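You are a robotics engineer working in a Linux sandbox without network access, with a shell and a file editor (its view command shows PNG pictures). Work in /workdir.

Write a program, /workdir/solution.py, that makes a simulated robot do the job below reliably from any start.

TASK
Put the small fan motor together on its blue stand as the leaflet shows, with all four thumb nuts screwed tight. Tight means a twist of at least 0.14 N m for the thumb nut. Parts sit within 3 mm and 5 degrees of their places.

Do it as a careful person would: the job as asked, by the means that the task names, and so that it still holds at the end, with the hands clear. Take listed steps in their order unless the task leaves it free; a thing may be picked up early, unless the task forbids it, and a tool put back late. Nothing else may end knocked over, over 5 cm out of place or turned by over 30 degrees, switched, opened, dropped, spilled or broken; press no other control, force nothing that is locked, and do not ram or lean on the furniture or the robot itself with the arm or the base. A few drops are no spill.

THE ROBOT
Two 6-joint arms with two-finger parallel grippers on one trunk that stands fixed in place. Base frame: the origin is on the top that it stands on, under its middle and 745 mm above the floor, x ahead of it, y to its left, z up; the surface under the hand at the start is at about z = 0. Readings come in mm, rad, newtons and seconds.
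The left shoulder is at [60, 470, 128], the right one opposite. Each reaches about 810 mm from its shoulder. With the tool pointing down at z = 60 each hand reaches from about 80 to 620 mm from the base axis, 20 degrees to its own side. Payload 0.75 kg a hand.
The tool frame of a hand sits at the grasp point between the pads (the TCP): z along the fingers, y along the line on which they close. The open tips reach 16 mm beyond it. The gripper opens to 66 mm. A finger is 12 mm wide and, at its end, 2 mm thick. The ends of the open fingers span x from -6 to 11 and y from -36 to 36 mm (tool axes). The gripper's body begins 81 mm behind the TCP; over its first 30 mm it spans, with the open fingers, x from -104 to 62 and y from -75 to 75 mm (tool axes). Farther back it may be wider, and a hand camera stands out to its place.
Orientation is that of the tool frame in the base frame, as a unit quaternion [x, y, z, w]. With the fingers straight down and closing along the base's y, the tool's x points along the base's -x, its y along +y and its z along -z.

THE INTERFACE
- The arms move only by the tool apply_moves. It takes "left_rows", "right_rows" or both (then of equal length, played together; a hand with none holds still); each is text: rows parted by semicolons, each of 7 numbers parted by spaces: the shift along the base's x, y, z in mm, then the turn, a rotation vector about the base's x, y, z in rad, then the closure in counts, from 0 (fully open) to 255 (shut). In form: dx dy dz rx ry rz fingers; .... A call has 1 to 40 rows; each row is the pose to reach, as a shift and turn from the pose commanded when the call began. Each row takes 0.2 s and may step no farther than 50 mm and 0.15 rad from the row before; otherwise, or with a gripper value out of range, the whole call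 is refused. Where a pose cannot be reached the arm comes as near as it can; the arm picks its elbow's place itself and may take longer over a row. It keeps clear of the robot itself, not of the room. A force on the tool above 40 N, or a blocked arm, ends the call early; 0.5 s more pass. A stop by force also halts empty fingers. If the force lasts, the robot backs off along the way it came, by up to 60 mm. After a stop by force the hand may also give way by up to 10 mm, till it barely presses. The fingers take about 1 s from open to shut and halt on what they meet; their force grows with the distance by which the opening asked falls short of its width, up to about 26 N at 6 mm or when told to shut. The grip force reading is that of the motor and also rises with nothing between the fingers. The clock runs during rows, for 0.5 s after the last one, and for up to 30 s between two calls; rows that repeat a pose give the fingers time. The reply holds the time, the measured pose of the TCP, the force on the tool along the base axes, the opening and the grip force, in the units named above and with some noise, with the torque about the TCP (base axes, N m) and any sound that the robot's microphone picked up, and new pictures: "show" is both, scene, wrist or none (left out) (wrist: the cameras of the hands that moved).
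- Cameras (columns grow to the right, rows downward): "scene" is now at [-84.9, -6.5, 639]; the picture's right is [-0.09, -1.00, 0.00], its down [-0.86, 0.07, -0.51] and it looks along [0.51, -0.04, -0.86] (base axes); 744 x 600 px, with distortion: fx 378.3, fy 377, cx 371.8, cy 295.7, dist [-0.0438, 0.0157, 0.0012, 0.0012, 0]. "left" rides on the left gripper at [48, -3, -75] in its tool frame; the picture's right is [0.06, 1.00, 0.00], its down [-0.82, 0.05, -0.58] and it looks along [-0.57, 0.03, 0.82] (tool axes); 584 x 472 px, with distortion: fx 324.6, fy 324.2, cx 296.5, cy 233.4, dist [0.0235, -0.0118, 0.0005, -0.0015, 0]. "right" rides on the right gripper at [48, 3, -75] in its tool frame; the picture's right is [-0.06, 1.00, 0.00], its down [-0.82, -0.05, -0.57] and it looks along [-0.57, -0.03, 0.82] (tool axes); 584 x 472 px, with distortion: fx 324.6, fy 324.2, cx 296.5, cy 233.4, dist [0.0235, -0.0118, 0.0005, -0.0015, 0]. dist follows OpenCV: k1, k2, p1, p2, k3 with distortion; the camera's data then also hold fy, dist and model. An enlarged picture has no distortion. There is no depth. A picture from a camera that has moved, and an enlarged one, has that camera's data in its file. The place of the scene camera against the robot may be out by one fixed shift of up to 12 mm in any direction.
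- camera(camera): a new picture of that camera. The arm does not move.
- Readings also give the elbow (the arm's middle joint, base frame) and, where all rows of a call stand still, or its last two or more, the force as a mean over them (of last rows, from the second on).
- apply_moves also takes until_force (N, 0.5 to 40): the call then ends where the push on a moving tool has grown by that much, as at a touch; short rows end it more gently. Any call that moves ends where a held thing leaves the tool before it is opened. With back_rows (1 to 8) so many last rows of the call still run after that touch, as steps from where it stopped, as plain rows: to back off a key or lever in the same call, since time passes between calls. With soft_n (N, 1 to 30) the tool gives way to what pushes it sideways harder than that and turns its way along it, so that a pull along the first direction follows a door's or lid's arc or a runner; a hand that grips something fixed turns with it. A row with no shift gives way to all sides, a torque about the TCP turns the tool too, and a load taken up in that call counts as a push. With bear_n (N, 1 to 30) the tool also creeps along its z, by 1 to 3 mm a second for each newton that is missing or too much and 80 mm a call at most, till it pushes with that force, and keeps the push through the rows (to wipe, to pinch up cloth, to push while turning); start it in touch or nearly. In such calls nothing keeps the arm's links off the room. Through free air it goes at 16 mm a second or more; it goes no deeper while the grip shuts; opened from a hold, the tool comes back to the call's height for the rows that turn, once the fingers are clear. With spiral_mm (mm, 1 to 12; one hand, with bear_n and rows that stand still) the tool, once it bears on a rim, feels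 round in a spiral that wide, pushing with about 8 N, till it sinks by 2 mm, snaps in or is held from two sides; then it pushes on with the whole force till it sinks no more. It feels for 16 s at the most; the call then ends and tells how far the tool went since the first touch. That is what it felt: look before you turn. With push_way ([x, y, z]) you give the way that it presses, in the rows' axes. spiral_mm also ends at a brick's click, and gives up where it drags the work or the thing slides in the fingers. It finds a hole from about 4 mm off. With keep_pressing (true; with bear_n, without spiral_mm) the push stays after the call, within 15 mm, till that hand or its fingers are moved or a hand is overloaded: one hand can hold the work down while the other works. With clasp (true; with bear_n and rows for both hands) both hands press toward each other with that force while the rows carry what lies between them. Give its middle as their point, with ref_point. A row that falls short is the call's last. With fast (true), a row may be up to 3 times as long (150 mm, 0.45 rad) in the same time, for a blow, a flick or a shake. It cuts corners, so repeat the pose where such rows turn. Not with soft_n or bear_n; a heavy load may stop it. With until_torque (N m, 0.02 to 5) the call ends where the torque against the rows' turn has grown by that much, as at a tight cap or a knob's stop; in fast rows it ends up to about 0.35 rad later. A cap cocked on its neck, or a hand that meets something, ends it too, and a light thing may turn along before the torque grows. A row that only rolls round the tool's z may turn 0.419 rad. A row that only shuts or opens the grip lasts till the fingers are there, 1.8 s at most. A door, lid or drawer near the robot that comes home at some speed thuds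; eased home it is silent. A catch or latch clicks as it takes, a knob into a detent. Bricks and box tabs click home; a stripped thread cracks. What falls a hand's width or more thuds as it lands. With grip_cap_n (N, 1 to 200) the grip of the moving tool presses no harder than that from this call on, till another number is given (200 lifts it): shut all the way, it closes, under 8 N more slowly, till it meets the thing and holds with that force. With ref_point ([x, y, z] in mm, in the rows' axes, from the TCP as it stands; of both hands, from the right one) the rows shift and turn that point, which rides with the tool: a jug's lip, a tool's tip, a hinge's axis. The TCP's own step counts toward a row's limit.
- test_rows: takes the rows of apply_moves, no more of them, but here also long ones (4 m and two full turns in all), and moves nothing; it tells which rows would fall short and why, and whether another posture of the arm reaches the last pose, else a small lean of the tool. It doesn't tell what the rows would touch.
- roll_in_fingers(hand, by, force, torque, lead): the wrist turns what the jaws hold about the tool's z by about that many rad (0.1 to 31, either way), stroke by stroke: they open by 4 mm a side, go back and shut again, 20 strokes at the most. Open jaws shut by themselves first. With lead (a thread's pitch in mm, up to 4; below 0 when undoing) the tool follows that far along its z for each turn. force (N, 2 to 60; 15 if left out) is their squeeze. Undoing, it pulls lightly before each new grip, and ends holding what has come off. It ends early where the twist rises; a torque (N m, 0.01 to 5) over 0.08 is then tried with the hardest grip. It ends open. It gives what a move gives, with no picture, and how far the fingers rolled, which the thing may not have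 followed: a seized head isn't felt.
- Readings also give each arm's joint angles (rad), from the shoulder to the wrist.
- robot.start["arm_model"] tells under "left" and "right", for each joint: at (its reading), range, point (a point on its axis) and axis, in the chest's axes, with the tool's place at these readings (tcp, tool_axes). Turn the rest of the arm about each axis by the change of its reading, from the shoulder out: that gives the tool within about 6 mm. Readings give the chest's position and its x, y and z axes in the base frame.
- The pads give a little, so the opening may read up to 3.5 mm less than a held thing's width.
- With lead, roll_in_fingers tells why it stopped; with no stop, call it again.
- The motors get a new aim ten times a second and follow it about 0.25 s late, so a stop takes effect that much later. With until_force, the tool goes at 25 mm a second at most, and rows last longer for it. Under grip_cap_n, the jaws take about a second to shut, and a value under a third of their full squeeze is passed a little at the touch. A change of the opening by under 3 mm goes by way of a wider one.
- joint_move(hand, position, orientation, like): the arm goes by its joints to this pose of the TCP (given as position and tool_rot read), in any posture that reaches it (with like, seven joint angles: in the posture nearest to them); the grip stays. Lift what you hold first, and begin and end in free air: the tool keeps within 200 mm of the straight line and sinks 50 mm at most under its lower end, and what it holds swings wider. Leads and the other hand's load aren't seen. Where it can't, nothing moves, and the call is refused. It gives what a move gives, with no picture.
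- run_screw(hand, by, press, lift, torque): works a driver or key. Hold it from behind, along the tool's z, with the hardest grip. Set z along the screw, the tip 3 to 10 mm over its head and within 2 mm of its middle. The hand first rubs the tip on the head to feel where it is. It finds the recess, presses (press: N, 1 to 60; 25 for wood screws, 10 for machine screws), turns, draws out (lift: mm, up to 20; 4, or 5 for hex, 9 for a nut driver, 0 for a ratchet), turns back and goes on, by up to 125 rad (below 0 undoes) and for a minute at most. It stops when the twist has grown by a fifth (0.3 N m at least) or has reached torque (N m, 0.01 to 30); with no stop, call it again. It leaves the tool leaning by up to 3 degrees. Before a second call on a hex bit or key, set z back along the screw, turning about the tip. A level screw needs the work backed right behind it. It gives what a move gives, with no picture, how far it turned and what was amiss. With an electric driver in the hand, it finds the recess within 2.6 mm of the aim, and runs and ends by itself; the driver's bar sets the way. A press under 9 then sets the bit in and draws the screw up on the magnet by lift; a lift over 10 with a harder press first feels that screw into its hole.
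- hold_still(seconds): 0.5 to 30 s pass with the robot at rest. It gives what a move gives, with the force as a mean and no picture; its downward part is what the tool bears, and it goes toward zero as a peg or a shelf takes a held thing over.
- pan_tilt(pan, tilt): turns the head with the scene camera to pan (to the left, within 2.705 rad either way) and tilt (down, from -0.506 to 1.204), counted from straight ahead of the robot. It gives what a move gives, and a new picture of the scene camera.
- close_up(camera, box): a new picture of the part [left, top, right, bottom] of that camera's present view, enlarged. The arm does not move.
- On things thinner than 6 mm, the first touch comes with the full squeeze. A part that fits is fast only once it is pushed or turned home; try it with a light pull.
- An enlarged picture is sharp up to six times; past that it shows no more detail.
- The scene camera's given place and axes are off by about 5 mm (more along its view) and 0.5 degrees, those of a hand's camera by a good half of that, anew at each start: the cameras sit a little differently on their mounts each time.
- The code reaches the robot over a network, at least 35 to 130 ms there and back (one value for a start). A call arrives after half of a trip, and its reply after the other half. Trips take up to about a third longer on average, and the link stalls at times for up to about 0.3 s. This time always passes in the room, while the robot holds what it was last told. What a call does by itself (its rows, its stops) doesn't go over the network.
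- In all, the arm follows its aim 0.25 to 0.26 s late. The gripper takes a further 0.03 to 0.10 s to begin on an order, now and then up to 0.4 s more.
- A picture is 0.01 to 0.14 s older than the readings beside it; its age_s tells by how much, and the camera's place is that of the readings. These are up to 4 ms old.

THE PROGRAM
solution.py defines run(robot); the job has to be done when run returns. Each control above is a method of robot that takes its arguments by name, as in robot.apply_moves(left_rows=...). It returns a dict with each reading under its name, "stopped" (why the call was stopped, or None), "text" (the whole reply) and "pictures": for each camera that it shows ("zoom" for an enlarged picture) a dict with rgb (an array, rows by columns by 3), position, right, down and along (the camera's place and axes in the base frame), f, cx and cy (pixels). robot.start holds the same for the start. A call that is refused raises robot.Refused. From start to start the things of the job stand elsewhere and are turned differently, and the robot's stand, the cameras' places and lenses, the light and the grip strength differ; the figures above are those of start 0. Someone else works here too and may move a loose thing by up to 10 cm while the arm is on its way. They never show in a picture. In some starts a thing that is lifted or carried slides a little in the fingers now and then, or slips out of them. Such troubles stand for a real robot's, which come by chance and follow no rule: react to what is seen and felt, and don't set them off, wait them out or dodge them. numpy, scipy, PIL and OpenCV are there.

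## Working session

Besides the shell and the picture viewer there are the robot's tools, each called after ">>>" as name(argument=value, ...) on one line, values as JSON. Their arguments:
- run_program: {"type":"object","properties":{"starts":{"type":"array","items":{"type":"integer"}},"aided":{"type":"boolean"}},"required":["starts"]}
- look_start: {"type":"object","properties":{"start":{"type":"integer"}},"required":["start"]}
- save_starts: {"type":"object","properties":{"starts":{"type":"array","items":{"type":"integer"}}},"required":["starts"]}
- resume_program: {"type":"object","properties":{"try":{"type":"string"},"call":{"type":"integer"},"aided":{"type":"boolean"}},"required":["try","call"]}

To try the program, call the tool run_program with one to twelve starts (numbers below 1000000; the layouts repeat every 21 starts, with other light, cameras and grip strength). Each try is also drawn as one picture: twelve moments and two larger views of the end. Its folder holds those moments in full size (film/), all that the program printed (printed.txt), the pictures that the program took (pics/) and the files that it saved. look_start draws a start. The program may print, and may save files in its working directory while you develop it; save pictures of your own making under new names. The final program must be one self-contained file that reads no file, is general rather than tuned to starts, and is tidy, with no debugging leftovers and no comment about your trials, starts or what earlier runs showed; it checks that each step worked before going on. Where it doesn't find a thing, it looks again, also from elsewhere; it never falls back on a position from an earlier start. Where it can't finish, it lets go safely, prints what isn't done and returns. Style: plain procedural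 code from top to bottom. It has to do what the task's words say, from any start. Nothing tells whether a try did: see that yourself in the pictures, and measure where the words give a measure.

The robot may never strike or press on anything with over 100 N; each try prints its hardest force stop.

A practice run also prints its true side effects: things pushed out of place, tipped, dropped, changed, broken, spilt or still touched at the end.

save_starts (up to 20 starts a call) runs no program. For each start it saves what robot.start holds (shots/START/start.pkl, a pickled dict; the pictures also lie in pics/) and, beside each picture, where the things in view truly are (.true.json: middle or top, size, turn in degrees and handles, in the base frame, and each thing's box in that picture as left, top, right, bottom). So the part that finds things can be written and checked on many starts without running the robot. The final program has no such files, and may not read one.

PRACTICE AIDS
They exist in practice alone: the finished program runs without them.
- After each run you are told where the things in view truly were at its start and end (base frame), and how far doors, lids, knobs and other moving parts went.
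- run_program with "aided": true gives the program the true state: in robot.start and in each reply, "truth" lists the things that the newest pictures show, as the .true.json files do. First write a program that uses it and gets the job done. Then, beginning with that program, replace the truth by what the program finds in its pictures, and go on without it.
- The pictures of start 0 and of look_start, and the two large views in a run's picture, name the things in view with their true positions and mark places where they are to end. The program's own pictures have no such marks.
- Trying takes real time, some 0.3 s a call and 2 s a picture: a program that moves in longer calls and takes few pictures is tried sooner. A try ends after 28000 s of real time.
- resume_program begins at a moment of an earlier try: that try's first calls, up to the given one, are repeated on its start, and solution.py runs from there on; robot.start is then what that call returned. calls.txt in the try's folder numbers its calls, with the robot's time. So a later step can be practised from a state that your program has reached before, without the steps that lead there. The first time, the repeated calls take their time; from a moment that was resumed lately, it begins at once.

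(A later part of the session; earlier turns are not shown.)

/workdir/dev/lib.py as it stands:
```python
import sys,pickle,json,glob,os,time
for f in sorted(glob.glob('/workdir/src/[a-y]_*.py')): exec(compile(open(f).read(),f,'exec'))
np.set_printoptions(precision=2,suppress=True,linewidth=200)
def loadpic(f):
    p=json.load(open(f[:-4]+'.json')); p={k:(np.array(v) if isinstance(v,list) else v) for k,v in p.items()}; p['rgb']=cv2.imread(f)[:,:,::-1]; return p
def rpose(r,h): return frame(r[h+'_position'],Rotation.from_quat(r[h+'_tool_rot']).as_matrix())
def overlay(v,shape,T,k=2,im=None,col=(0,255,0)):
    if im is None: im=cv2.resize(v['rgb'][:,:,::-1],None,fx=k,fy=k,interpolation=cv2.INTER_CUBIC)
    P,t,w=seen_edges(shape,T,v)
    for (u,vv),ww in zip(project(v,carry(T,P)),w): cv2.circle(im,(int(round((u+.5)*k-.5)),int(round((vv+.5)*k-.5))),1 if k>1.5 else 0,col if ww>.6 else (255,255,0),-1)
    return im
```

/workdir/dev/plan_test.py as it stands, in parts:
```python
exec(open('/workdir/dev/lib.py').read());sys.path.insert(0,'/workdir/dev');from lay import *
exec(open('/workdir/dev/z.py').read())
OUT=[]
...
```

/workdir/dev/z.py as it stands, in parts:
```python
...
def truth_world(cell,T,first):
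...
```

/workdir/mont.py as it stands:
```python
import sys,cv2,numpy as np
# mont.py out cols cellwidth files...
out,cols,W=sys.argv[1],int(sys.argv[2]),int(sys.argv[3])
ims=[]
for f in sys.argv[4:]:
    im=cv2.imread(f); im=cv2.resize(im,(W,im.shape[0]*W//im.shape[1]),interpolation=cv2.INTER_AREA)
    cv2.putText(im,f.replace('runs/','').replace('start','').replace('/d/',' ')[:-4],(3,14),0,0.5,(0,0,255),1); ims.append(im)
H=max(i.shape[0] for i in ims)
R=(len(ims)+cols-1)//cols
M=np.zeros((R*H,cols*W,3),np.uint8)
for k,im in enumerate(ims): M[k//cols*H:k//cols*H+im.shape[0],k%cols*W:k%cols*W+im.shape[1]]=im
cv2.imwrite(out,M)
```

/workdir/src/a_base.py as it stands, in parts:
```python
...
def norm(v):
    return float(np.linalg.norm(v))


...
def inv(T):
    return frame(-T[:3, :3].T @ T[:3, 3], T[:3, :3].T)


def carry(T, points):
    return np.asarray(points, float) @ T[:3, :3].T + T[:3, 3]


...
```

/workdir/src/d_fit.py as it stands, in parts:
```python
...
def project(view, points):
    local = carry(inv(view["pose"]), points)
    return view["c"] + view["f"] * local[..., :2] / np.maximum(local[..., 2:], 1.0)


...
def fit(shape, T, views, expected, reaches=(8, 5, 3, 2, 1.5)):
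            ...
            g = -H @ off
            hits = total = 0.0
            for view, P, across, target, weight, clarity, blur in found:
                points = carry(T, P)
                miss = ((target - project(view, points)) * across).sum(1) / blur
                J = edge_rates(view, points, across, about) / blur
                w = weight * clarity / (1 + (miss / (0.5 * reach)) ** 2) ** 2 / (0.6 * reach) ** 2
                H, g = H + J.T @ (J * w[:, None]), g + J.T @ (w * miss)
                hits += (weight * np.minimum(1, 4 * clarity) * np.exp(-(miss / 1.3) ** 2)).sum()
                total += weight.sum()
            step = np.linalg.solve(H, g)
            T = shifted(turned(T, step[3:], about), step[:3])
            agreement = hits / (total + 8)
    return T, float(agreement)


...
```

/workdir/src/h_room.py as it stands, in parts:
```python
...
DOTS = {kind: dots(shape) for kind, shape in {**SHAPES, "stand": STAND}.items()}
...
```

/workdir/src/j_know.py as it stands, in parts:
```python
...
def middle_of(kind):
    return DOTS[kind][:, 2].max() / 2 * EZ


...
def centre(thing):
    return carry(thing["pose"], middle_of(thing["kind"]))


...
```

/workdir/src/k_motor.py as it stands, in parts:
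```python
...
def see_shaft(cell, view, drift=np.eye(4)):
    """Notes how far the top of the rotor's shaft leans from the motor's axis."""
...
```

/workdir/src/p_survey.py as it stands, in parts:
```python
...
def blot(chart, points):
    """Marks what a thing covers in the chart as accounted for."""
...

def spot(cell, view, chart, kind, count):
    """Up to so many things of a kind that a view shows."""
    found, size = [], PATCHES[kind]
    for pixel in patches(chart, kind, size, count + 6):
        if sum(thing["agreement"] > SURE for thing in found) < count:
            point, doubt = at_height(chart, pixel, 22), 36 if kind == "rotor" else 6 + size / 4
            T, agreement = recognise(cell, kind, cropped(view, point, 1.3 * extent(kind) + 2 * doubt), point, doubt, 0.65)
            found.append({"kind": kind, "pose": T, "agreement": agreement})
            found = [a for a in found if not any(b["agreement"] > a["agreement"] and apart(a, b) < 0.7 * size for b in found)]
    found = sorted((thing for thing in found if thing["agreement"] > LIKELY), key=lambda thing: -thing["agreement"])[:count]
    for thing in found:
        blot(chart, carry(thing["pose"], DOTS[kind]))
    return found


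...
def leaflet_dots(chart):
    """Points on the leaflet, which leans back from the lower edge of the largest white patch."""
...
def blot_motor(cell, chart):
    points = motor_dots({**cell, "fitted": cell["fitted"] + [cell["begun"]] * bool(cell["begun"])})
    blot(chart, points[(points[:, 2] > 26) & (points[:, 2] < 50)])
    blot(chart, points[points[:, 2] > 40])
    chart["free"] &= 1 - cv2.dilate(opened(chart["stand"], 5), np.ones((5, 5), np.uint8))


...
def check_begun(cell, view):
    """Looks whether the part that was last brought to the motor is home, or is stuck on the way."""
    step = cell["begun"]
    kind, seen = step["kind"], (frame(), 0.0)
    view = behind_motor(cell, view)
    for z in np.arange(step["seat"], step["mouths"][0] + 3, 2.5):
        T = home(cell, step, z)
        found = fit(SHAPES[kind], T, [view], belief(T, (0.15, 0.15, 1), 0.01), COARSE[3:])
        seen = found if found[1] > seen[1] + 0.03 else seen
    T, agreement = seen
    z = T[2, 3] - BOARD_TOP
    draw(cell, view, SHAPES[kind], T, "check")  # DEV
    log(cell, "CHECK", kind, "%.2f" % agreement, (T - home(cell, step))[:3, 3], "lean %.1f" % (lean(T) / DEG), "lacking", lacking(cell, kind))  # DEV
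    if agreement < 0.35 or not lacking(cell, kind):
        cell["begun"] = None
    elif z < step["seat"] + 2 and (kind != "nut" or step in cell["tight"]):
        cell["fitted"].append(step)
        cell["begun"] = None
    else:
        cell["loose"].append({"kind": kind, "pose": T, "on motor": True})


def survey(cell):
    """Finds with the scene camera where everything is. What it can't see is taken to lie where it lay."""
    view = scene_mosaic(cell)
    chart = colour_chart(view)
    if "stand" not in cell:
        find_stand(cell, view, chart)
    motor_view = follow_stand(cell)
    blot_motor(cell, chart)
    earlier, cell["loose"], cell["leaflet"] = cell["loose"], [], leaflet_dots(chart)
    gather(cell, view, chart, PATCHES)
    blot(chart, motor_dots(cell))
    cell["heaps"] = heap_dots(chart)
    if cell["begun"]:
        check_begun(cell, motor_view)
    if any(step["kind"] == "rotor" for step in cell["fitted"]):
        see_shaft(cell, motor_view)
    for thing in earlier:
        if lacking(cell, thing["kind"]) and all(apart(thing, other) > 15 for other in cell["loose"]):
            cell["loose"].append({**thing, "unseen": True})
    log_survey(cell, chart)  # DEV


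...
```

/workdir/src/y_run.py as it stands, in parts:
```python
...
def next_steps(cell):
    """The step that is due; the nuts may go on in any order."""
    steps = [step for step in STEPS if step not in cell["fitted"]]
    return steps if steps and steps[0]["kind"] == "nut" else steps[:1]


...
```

```bash
cd /workdir; for s in 0 3 11; do echo == $s; grep -E "TROUBLE|CHECK|ENTER|PLAN|LOWERED" runs/023_start$s/printed.txt | cut -c1-150 | head -12; done; grep creep runs/023_start3/printed.txt | sed -n 9,22p;  grep held runs/023_start3/printed.txt | head -9; grep SURVEY runs/023_start0/printed.txt | sed -n 3p
```

```text
== 0
  61.8 PLAN bush {'hand': 'left', 'tilt': 35, 'width': 32, 'direct': np.True_} turn 285 cost 27
  65.0 TROUBLE the bush has moved do_step>pick>reach_round>see_lying
  79.6 PLAN bush {'hand': 'left', 'tilt': 35, 'width': 32, 'direct': np.True_} turn 210 cost 32
 131.3 ENTER bush 38 try 0 depth 3.4 [ 0.2 -0.  34.6] [ 0.3 -0.2] F [-3.0, 2.6, 2.9]
 131.3 LOWERED bush left 0.6 stuck 0 [ 0.2 -0.  34.6] [ 0.3 -0.2] F [-3.0, 2.6, 2.9]
 143.8 CHECK bush 0.67 [-0.  0.  0.] lean 0.3 lacking 1
 153.5 TROUBLE the ring is not where it was seen do_step>inspect
 170.0 TROUBLE the ring is not where it was seen do_step>inspect
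 186.0 PLAN ring {'hand': 'right', 'tilt': 50, 'width': 44, 'direct': np.True_} turn 0 cost 42
 241.6 TROUBLE the fingers don't get round the ring do_step>pick>reach_round
== 3
  61.0 PLAN bush {'hand': 'right', 'tilt': 35, 'width': 32, 'direct': np.True_} turn 105 cost 22
  94.3 ENTER bush 38 try 0 depth 4.0 [ 0.2  0.5 34. ] [-0.   0.4] F [-2.2, -3.7, 2.5]
  94.3 LOWERED bush left -0.0 stuck 0 [ 0.2  0.5 34. ] [-0.   0.4] F [-2.2, -3.7, 2.5]
 105.4 CHECK bush 0.67 [ 0.  -0.1  0.4] lean 0.3 lacking 1
 114.1 PLAN ring {'hand': 'left', 'tilt': 41, 'width': 44, 'direct': np.True_} turn 75 cost 39
 160.7 ENTER ring 48 try 0 depth 4.1 [-0.3 -0.2 43.9] [ 0.6 -0.5] F [-1.7, 0.5, 0.2]
 162.4 LOWERED ring left -0.3 stuck 0 [-1.   0.7 37.7] [ 1.4 -0.9] F [-3.4, 3.8, 3.0]
 175.4 CHECK ring 0.60 [-0.   0.4 -0.9] lean 0.6 lacking 0
 185.3 TROUBLE the ring is not where it was seen do_step>inspect
 199.8 PLAN ring {'hand': 'right', 'tilt': 41, 'width': 44, 'direct': np.True_} turn 90 cost 45
 239.4 ENTER ring 48 try 0 depth 1.8 [-0.5  0.4 46.2] [1.3 0.1] F [-4.9, -6.2, 9.6]
 249.4 ENTER ring 48 try 1 depth 2.0 [-0.3  0.1 46. ] [ 0.2 -0.2] F [-2.5, -3.8, 6.4]
== 11
  61.5 PLAN bush {'hand': 'right', 'tilt': 35, 'width': 32, 'direct': np.True_} turn 60 cost 21
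  95.0 ENTER bush 38 try 0 depth 3.8 [-0.3  0.1 34.2] [0.1 0.4] F [-1.8, -3.9, 7.6]
  95.0 LOWERED bush left 0.6 stuck 0 [-0.8 -0.3 34.6] [0.1 0.4] F [-1.8, -3.9, 7.6]
 106.0 CHECK bush 0.67 [-0.   0.1  0.3] lean 0.3 lacking 1
 115.9 PLAN ring {'hand': 'left', 'tilt': 41, 'width': 44, 'direct': np.True_} turn 0 cost 38
 165.1 ENTER ring 48 try 0 depth 8.5 [-1.   0.3 39.5] [ 1.  -0.5] F [-2.4, 1.5, 1.4]
 166.9 LOWERED ring left -0.1 stuck 0 [-1.4 -0.3 37.9] [ 1.3 -0.4] F [-2.8, 4.4, 5.9]
 180.0 CHECK ring 0.64 [-0.  -0.1 -0.2] lean 0.2 lacking 0
 189.2 PLAN ring {'hand': 'left', 'tilt': 41, 'width': 44, 'direct': np.True_} turn 165 cost 39
 225.1 ENTER ring 48 try 0 depth 1.7 [ 0.6 -0.5 46.3] [0.5 0.2] F [-2.1, 2.9, 8.3]
 235.1 ENTER ring 48 try 1 depth 1.6 [ 0.3 -1.  46.4] [0.7 0.2] F [-2.0, 3.5, 7.7]
 242.2 ENTER ring 48 try 2 depth 1.7 [ 1.4 -0.7 46.3] [0.6 0.2] F [0.6, 2.9, 10.1]
  61.0 creep [ 0.2 -0.   0.6] [0. 0. 0.]
  64.5 creep [-0.1 -0.4  1. ] [0. 0. 0.]
  70.4 creep [ 0.3 -0.1  0.7] [0. 0. 0.]
  72.3 creep [-0.1 -0.3  1.1] [0. 0. 0.]
  75.5 creep [ 0.4 -0.   1.1] [0. 0. 0.]
  81.1 creep [ 0.2 -0.4  0.9] [0. 0. 0.]
  89.1 creep [ 0.3 -0.3  1.1] [0. 0. 0.]
  89.1 creep [ 0.3 -0.3  1.1] [0. 0. 0.]
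  94.3 creep [ 0.4 -0.5  0.7] [0. 0. 0.]
 114.1 creep [ 0.  -1.1 -0.3] [0. 0. 0.]
 122.5 creep [-0.1 -0.8 -0. ] [0. 0. 0.]
 128.2 creep [-0.1 -0.6  0. ] [0. 0. 0.]
 130.2 creep [-0.1 -0.5  0.2] [0. 0. 0.]
 133.4 creep [-0.5 -0.4  0. ] [0. 0. 0.]
  75.5 held bush w 13.1 0.31 0.69 0.74 0.51 [-1.8  0.2  1.1] [ 0.  -1.2 -0. ]
  81.1 held bush w 13.1 0.79 0.78 0.72 0.72 [-0.1 -0.   0.4] [ 0. -0. -0.]
  89.1 held bush w 13.1 0.37 0.36 0.32 0.26 [-0.3  0.1  0.6] [ 0. -0. -0.]
  94.3 held bush w 13.1 0.27 0.26 0.21 0.21 [ 0.1  0.  -0.1] [ 0.  0. -0.]
 133.4 held ring w 24.3 0.72 0.71 0.66 0.60 [-0.9  0.4  0.3] [-0.1  0.   0. ]
 147.8 held ring w 24.3 0.77 0.76 0.71 0.41 [ 0.1  0.  -0.1] [-0.  0.  0.]
 155.4 held ring w 24.3 0.56 0.55 0.49 0.50 [ 0. -0.  0.] [-0.  0.  0.]
 162.4 held ring w 24.3 0.38 0.37 0.32 0.21 [0. 0. 0.] [-0.  0.  0.]
 220.2 held ring w 24.2 0.63 0.62 0.57 0.35 [-1.2  0.1  0.9] [ 0.  0. -0.]
  70.1 SURVEY fitted 0 cpu 15 sta(271,179)91 cov(468,-281,L10)83 bel(93,78)90 hol(429,-116)55 nut(267,95)77 nut(282,-231)72 nut(480,-107)71 nut(437,-26)69 bus(443,117)78 bus(413,116)77 spa(446,362)78 rot(169,-202)66 rin(254,272)71 rin(473,23)62 lacking []
```

```bash
cd /workdir && for s in 0 3 11; do grep SURVEY runs/023_start$s/printed.txt | grep -o "rin.*" | sed -n 2,6p; done; awk '$1>=186 && $1<=242' runs/023_start0/printed.txt | grep -v -E "creep|travel" | cut -c1-150 | head -24;  awk '$1>=79 && $1<=132' runs/023_start0/printed.txt | grep -v -E "creep|travel" | cut -c1-150 | head -24; D=runs/023_start0/d; python3 mont.py view/m.jpg 3 520 $D/0153.5_inspect.jpg $D/0170.0_inspect.jpg $D/0186.0_inspect.jpg $(ls $D/0[12]*_lying.jpg | tail -8 | head -3);  python3 mont.py view/n.jpg 1 1400 runs/023_start11/d/0180.0_survey.jpg
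```

```text
rin(254,272)71 rin(50,-327,L78)54 lacking []
rin(254,272)71 rin(473,23)62 lacking []
rin(254,272)71 rin(50,-327,L78)54 lacking []
rin(254,272)71 rin(50,-327,L78)45 lacking []
rin(254,272)71 rin(50,-327,L78)53 lacking []
rin(157,148)70 rin(43,-268,L80)69 lacking []
rin(157,148)70 rin(47,-338,L79)59 lacking []
rin(427,-91)61 rin(47,-291,L79)58 lacking []
rin(427,-91)61 rin(47,-338,L79)58 lacking []
rin(274,-137)67 rin(47,-338,L79)58 lacking []
rin(254,193)67 rin(243,-54)66 lacking []
rin(254,193)68 rin(244,-54)66 lacking []
rin(254,193)67 rin(40,8,L89)57 lacking []
rin(323,186)67 rin(40,8,L89)56 lacking []
rin(322,186)67 rin(40,8,L89)57 lacking []
 186.0 inspect ring 0.42 [  49.7 -326.6   13.1] [ 3.2 19.6 -0.3] lean 89
 186.0 PLAN ring {'hand': 'right', 'tilt': 50, 'width': 44, 'direct': np.True_} turn 0 cost 42
 194.1 lying ring 0.45 [-5.1  4.  -2.3] [-0.  0.  0.]
 200.6 poise short -0.6 drag 0.50 bias [ 0.1 -1.6  0.8  0.1 -1.6  0.8] q [ 0.9 -0.2  2.6  0.6  1.1  0.5]
 200.6 lying ring 0.44 [1.1 2.3 1.9] [-0.  -0.1 -0. ]
 203.6 steady 1 [0.5 0.4] [-0.7  0.1  0.1]
 206.6 lying ring 0.45 [0.1 0.4 1.4] [ 0. -0. -0.]
 206.6 at grasp [-1.  -5.7  8.3] depth -7.6
 209.8 poise short 11.6 drag 1.60 bias [ 0.1 -1.6  0.8  0.2 -1.6  0.8] q [ 0.9 -0.2  2.6  0.6  1.1  0.5]
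 209.8 lying ring 0.45 [-1.2  2.5  1.1] [-0. -0. -0.]
 218.4 steady 3 [-0.4 -0.2] [ 0.1 -0.6  0.6]
 222.0 lying ring 0.45 [ 2.2 -2.8  0.6] [-0. -0.  0.]
 222.0 at grasp [-2.5 -8.8  7. ] depth -7.5
 225.2 poise short 9.1 drag 1.60 bias [ 0.1 -1.6  0.8 -0.5  2.9  0.8] q [ 0.9 -0.2  2.6  0.6  1.1  0.5]
 225.2 lying ring 0.42 [-2.8  0.6  0.2] [-0. -0.  0.]
 228.3 steady 1 [-0.   0.3] [-0.7 -0.5  0.4]
 231.5 lying ring 0.43 [1.4 1.  0.9] [-0. -0. -0.]
 231.5 at grasp [-2.5 -5.9  9.9] depth -9.8
 234.9 poise short 13.7 drag 1.60 bias [ 0.1 -1.6  0.8 -0.8  3.3  0.7] q [ 0.9 -0.2  2.6  0.6  1.1  0.5]
 234.9 lying ring 0.47 [ 0.7 -0.1  1.7] [0. 0. 0.]
 238.0 steady 1 [ 0.  -0.3] [ 1.  -0.8 -0.5]
 241.6 lying ring 0.44 [1.  2.6 0.6] [-0. -0. -0.]
 241.6 at grasp [-3.3 -4.2 10.5] depth -10.5
 241.6 TROUBLE the fingers don't get round the ring do_step>pick>reach_round
  79.6 inspect bush 0.73 [442.9 116.7  16.3] [-0.   0.6  1.8] lean 0
  79.6 PLAN bush {'hand': 'left', 'tilt': 35, 'width': 32, 'direct': np.True_} turn 210 cost 32
  86.0 lying bush 0.79 [ 0.8 -0.4 -1. ] [-0.  0.  0.]
  91.9 poise short -3.6 drag 0.69 bias [-0.5  0.6  4.3  1.1 -0.9 -1.9] q [ 0.5  0.9  0.8  0.6  1.7 -2.1]
  91.9 lying bush 0.89 [0.8 0.5 0. ] [-0. -0.  0.]
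 100.5 steady 3 [ 0.4 -0.3] [-0.2  0.2  0.1]
 102.3 lying bush 0.88 [ 0.  -0.1 -0.1] [-0. -0.  0.]
 102.3 at grasp [-0.7  0.4 -1.5] depth 1.6
 105.6 poise short -2.6 drag 0.63 bias [-0.5  0.6  4.3 -0.8 -0.6 -1.9] q [ 0.5  0.9  0.8  0.6  1.7 -2.1]
 105.6 lying bush 0.88 [0.1 0.2 0.3] [-0. -0.  0.]
 105.6 steady 0 [-0.3 -0.3] [ 0.1  0.  -0.1]
 107.7 lying bush 0.87 [-0.3 -0.1 -0.2] [-0. -0.  0.]
 107.7 at grasp [-0.2  0.8  0.2] depth 0.0
 109.7 shut 13.3 26.1
 111.3 held bush w 13.3 0.21 0.76 0.75 0.75 [-2.1 -0.  -0.5] [-0. -0.  0.]
 111.3 place left (0, 0) 15 cost 17.7
 115.4 held bush w 13.3 0.77 0.76 0.75 0.51 [-0.2  0.   0.3] [-0. -0.  0.]
 123.3 poise short 0.7 drag 0.67 bias [ 0.6 -3.2 -0.3  0.3  0.3  0.4] q [ 0.8  0.7  1.2  0.7  1.3 -1.7]
 123.3 motor 0.71 [-0.4  0.1 -0.1] [-0.  -0.1  0. ]
 123.3 held bush w 13.3 0.35 0.34 0.31 0.31 [-0.1  0.   0.1] [ 0. -0. -0.]
 129.5 steady 2 [ 0.3 -0.4] [-0.1 -0.3  0.1]
 131.3 ENTER bush 38 try 0 depth 3.4 [ 0.2 -0.  34.6] [ 0.3 -0.2] F [-3.0, 2.6, 2.9]
 131.3 held bush w 13.3 0.30 0.29 0.24 -0.06 [ 0.7 -0.1 -1.1] [ 0. -0. -0.]
 131.3 LOWERED bush left 0.6 stuck 0 [ 0.2 -0.  34.6] [ 0.3 -0.2] F [-3.0, 2.6, 2.9]
```

View /workdir/view/m.jpg

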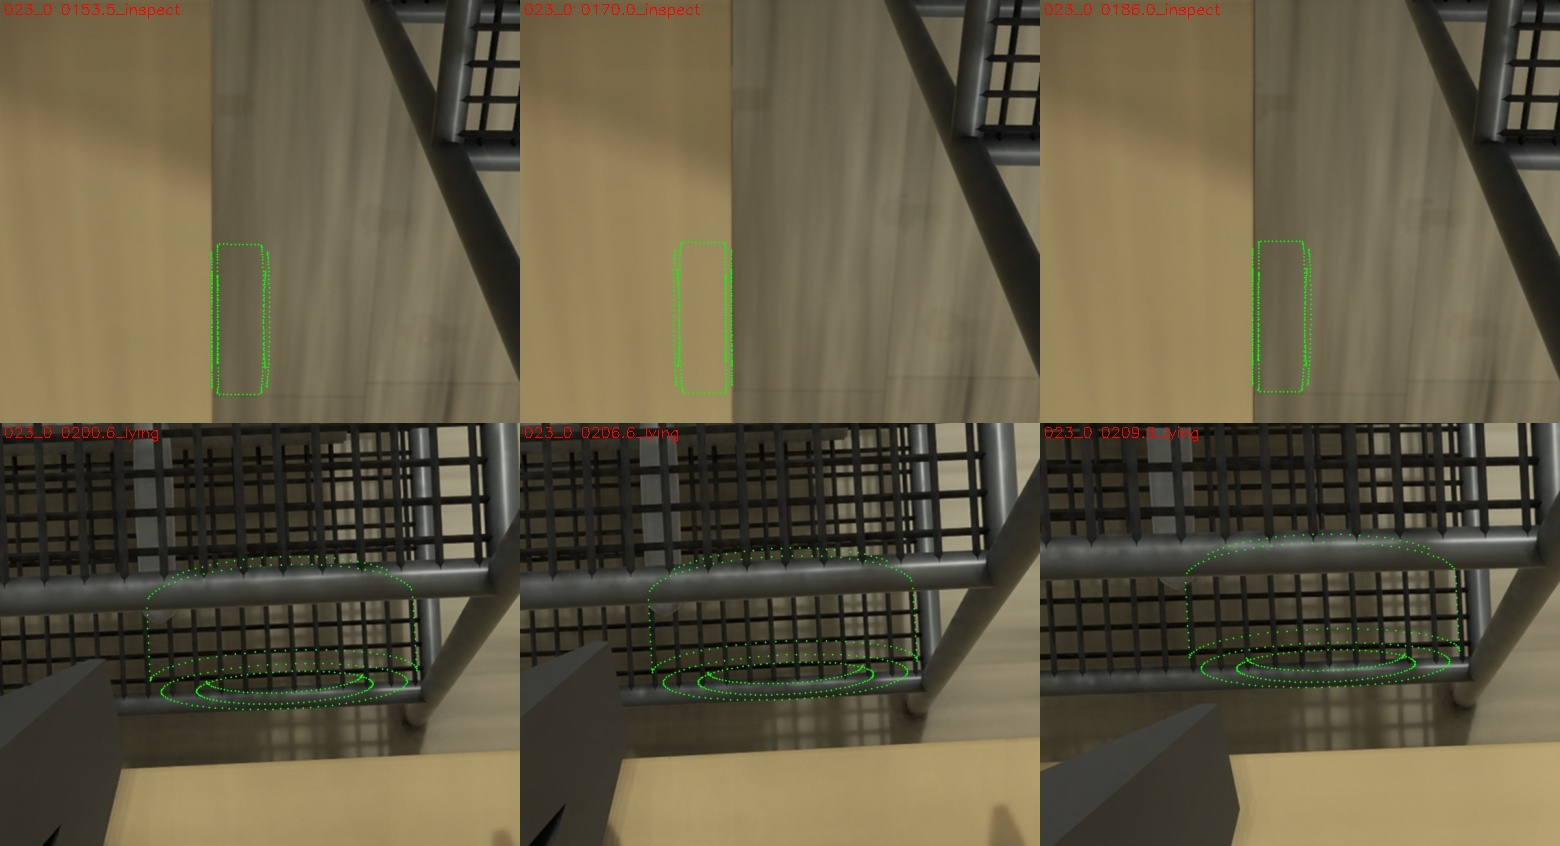

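View /workdir/view/n.jpg

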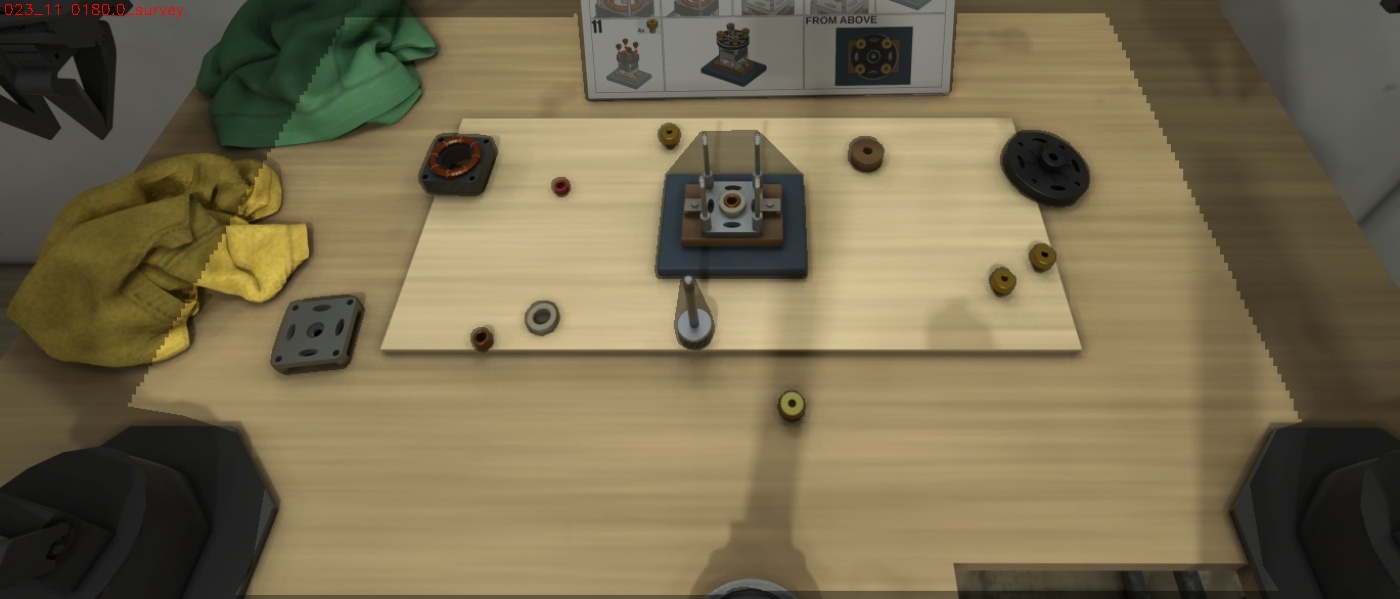

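```bash
cd /workdir && python3 - <<'EOF'
s=open('src/d_fit.py').read()
s=s.replace('''                hits += (weight * np.minimum(1, 4 * clarity) * np.exp(-(miss / 1.3) ** 2)).sum()
                total += weight.sum()
''','''                hits += across.T * (weight * np.minimum(1, 4 * clarity) * np.exp(-(miss / 1.3) ** 2)) @ across
                total += across.T * weight @ across
''').replace("agreement = hits / (total + 8)","agreement = np.sqrt(abs(np.linalg.det(hits)) / np.linalg.det(total + 4 * np.eye(2)))")
open('src/d_fit.py','w').write(s)
s=open('src/p_survey.py').read()
s=s.replace('''def spot(cell''','''def stands_out(chart, kind, T):
    """By how much more of a thing's outline than of its surroundings has the thing's colour."""
    inside = np.zeros_like(chart["free"])
    points = DOTS[kind][DOTS[kind][:, 2] < 50]
    cv2.fillConvexPoly(inside, cv2.convexHull(project(chart, carry(T, points)).astype(np.int32)), 1)
    around = (cv2.dilate(inside, np.ones((13, 13), np.uint8)) - inside) * chart["free"]
    return chart[kind][inside > 0].sum() / (inside.sum() + 1) - chart[kind][around > 0].sum() / (around.sum() + 1)


def spot(cell''')
s=s.replace('''            found.append({"kind": kind, "pose": T, "agreement": agreement})
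''','''            found.append({"kind": kind, "pose": T, "agreement": agreement * (stands_out(chart, kind, T) > 0.1)})
''')
s=s.replace('''    if cell["begun"]:
        check_begun(cell, motor_view)
    if any(step["kind"] == "rotor" for step in cell["fitted"]):
        see_shaft(cell, motor_view)
''','')
s=s.replace('''    motor_view = follow_stand(cell)
    blot_motor(cell, chart)
    earlier, cell["loose"], cell["leaflet"] = cell["loose"], [], leaflet_dots(chart)
''','''    motor_view = follow_stand(cell)
    earlier, cell["loose"] = [thing for thing in cell["loose"] if not thing.get("on motor")], []
    if cell["begun"]:
        check_begun(cell, motor_view)
    if any(step["kind"] == "rotor" for step in cell["fitted"]):
        see_shaft(cell, motor_view)
    check_empty(cell, motor_view)  # DEV
    blot_motor(cell, chart)
    cell["leaflet"] = leaflet_dots(chart)
''')
s=s.replace('if agreement < 0.35 or not lacking(cell, kind):','if agreement < 0.38:')
open('src/p_survey.py','w').write(s)
open('dev/z.py','a').write('''def check_empty(cell,view):
    if view and next_steps(cell) and not cell['begun']: print('  EMPTY',end='');check_begun({**cell,'begun':next_steps(cell)[0],'fitted':list(cell['fitted']),'loose':[],'reading':{'time':cell['reading']['time']+.1}},view)
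''')
EOF
cat > dev/fp_test.py <<'EOF'
exec(open('/workdir/dev/lib.py').read());exec(open('/workdir/dev/z.py').read())
R={}
_r=recognise;_c=colour_chart
def colour_chart(v):
    global CH;CH=_c(v);return CH
def recognise(cell,kind,*a):
    T,ag=_r(cell,kind,*a);W=tr['stand']@inv(cell['stand']);p=carry(W@T,middle_of(kind))
    ok=any(norm(centre(t)-p)<14 for t in tr['loose'] if t['kind']==kind)
    R.setdefault((kind,ok),[]).append((round(ag*100),round(100*stands_out(CH,kind,T))));return T,ag
def lacking(cell,kind): return 6
_s=spot
def spot(cell,view,chart,kind,count):
    f=_s(cell,view,{**chart,'free':chart['free'].copy()},kind,count)[:sum(t['kind']==kind for t in tr['loose'])]
    for t in f: blot(chart,carry(t['pose'],DOTS[kind]))
    return f
follow_stand=lambda c:None
for d in sorted(glob.glob('/workdir/runs/02[01]*'))[int(sys.argv[1])::2]:
    M,T=pickle.load(open(d+'/mosaic.pkl','rb'));tr={};truth_world(tr,T,True);M['height doubt']=1.5
    cell={'fitted':[],'scene':{},'loose':[],'begun':None}
    def scene_mosaic(cell): return M
    survey(cell)
for (k,ok),l in sorted(R.items()): print(k,ok,sorted(l)[:5] if ok else sorted(l)[::-1][:6],min(x[1] for x in l) if ok else '')
EOF
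python3 dev/fp_test.py 0 > /tmp/p1 & python3 dev/fp_test.py 1 > /tmp/p2; wait; cat /tmp/p1 /tmp/p2 | sort
```

```text
bell False [(38, 0), (33, 33), (33, -4), (30, 20), (28, -2), (27, -3)] 
bell False [(42, 32), (37, 7), (33, 1), (29, 24), (27, 7), (27, 2)] 
bell True [(85, 67), (90, 82), (91, 73), (92, 79)] 67
bell True [(88, 61), (90, 80), (92, 72), (93, 81)] 61
bush False [(44, 56)] 
bush True [(40, 87), (59, 91), (63, 86), (63, 86), (63, 86)] 77
bush True [(41, 79), (54, 90), (58, 77), (64, 84), (65, 84)] 76
cover False [(13, 12), (12, 16), (11, 12), (11, 7), (10, -22)] 
cover False [(16, 11), (15, 8), (14, 24), (14, 3), (12, 28), (11, 10)] 
cover True [(83, 86), (84, 85), (85, 88), (87, 88)] 85
cover True [(85, 84), (86, 86), (86, 87), (87, 84)] 84
holder False [(41, 9), (34, 8), (33, 10), (31, 10), (31, 9), (31, 7)] 
holder False [(46, 8), (35, 11), (31, 8), (31, 6), (31, 5), (30, 9)] 
holder True [(53, 87), (53, 89), (54, 89), (58, 89)] 87
holder True [(58, 85), (58, 88), (59, 87), (60, 88)] 85
nut False [(36, 11), (33, 17), (31, 61), (31, 40), (31, 27), (31, 25)] 
nut False [(47, 9), (47, 9), (42, 32), (39, 13), (37, 14), (35, 39)] 
nut True [(30, 76), (54, 85), (63, 85), (67, 92), (68, 91)] 24
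nut True [(41, 34), (43, 34), (53, 90), (60, 94), (64, 85)] 18
ring False [(47, 30), (41, 82), (41, 33), (37, 34), (35, 18), (34, 46)] 
ring False [(58, 29), (49, 38), (42, 14), (40, 41), (40, 14), (37, 37)] 
ring True [(62, 74), (66, 76), (66, 80), (67, 68), (71, 76)] 68
ring True [(63, 80), (65, 69), (66, 76), (66, 76), (66, 79)] 69
rotor False [(34, 40), (33, 28), (31, 24), (27, 8), (26, 67), (26, 66)] 
rotor False [(41, 78), (32, 14), (31, 1), (31, 1), (28, 0), (27, 18)] 
rotor True [(46, 73), (50, 79), (58, 78), (59, 75), (60, 51)] 51
rotor True [(52, 79), (55, 80), (61, 60), (63, 60), (64, 78)] 60
spacer True [(44, 84), (45, 70), (79, 83), (80, 77), (80, 77)] 70
spacer True [(69, 85), (69, 85), (70, 85), (70, 85), (79, 89)] 85
stator False [(31, -13), (28, 6), (23, 6), (22, 7), (21, 5), (20, 5)] 
stator False [(36, 6), (24, 5), (21, 5), (20, 6), (18, 4), (17, 5)] 
stator True [(46, 18), (76, 18), (77, 19), (89, 24)] 18
stator True [(82, 20), (84, 20), (90, 22), (92, 16)] 16
```

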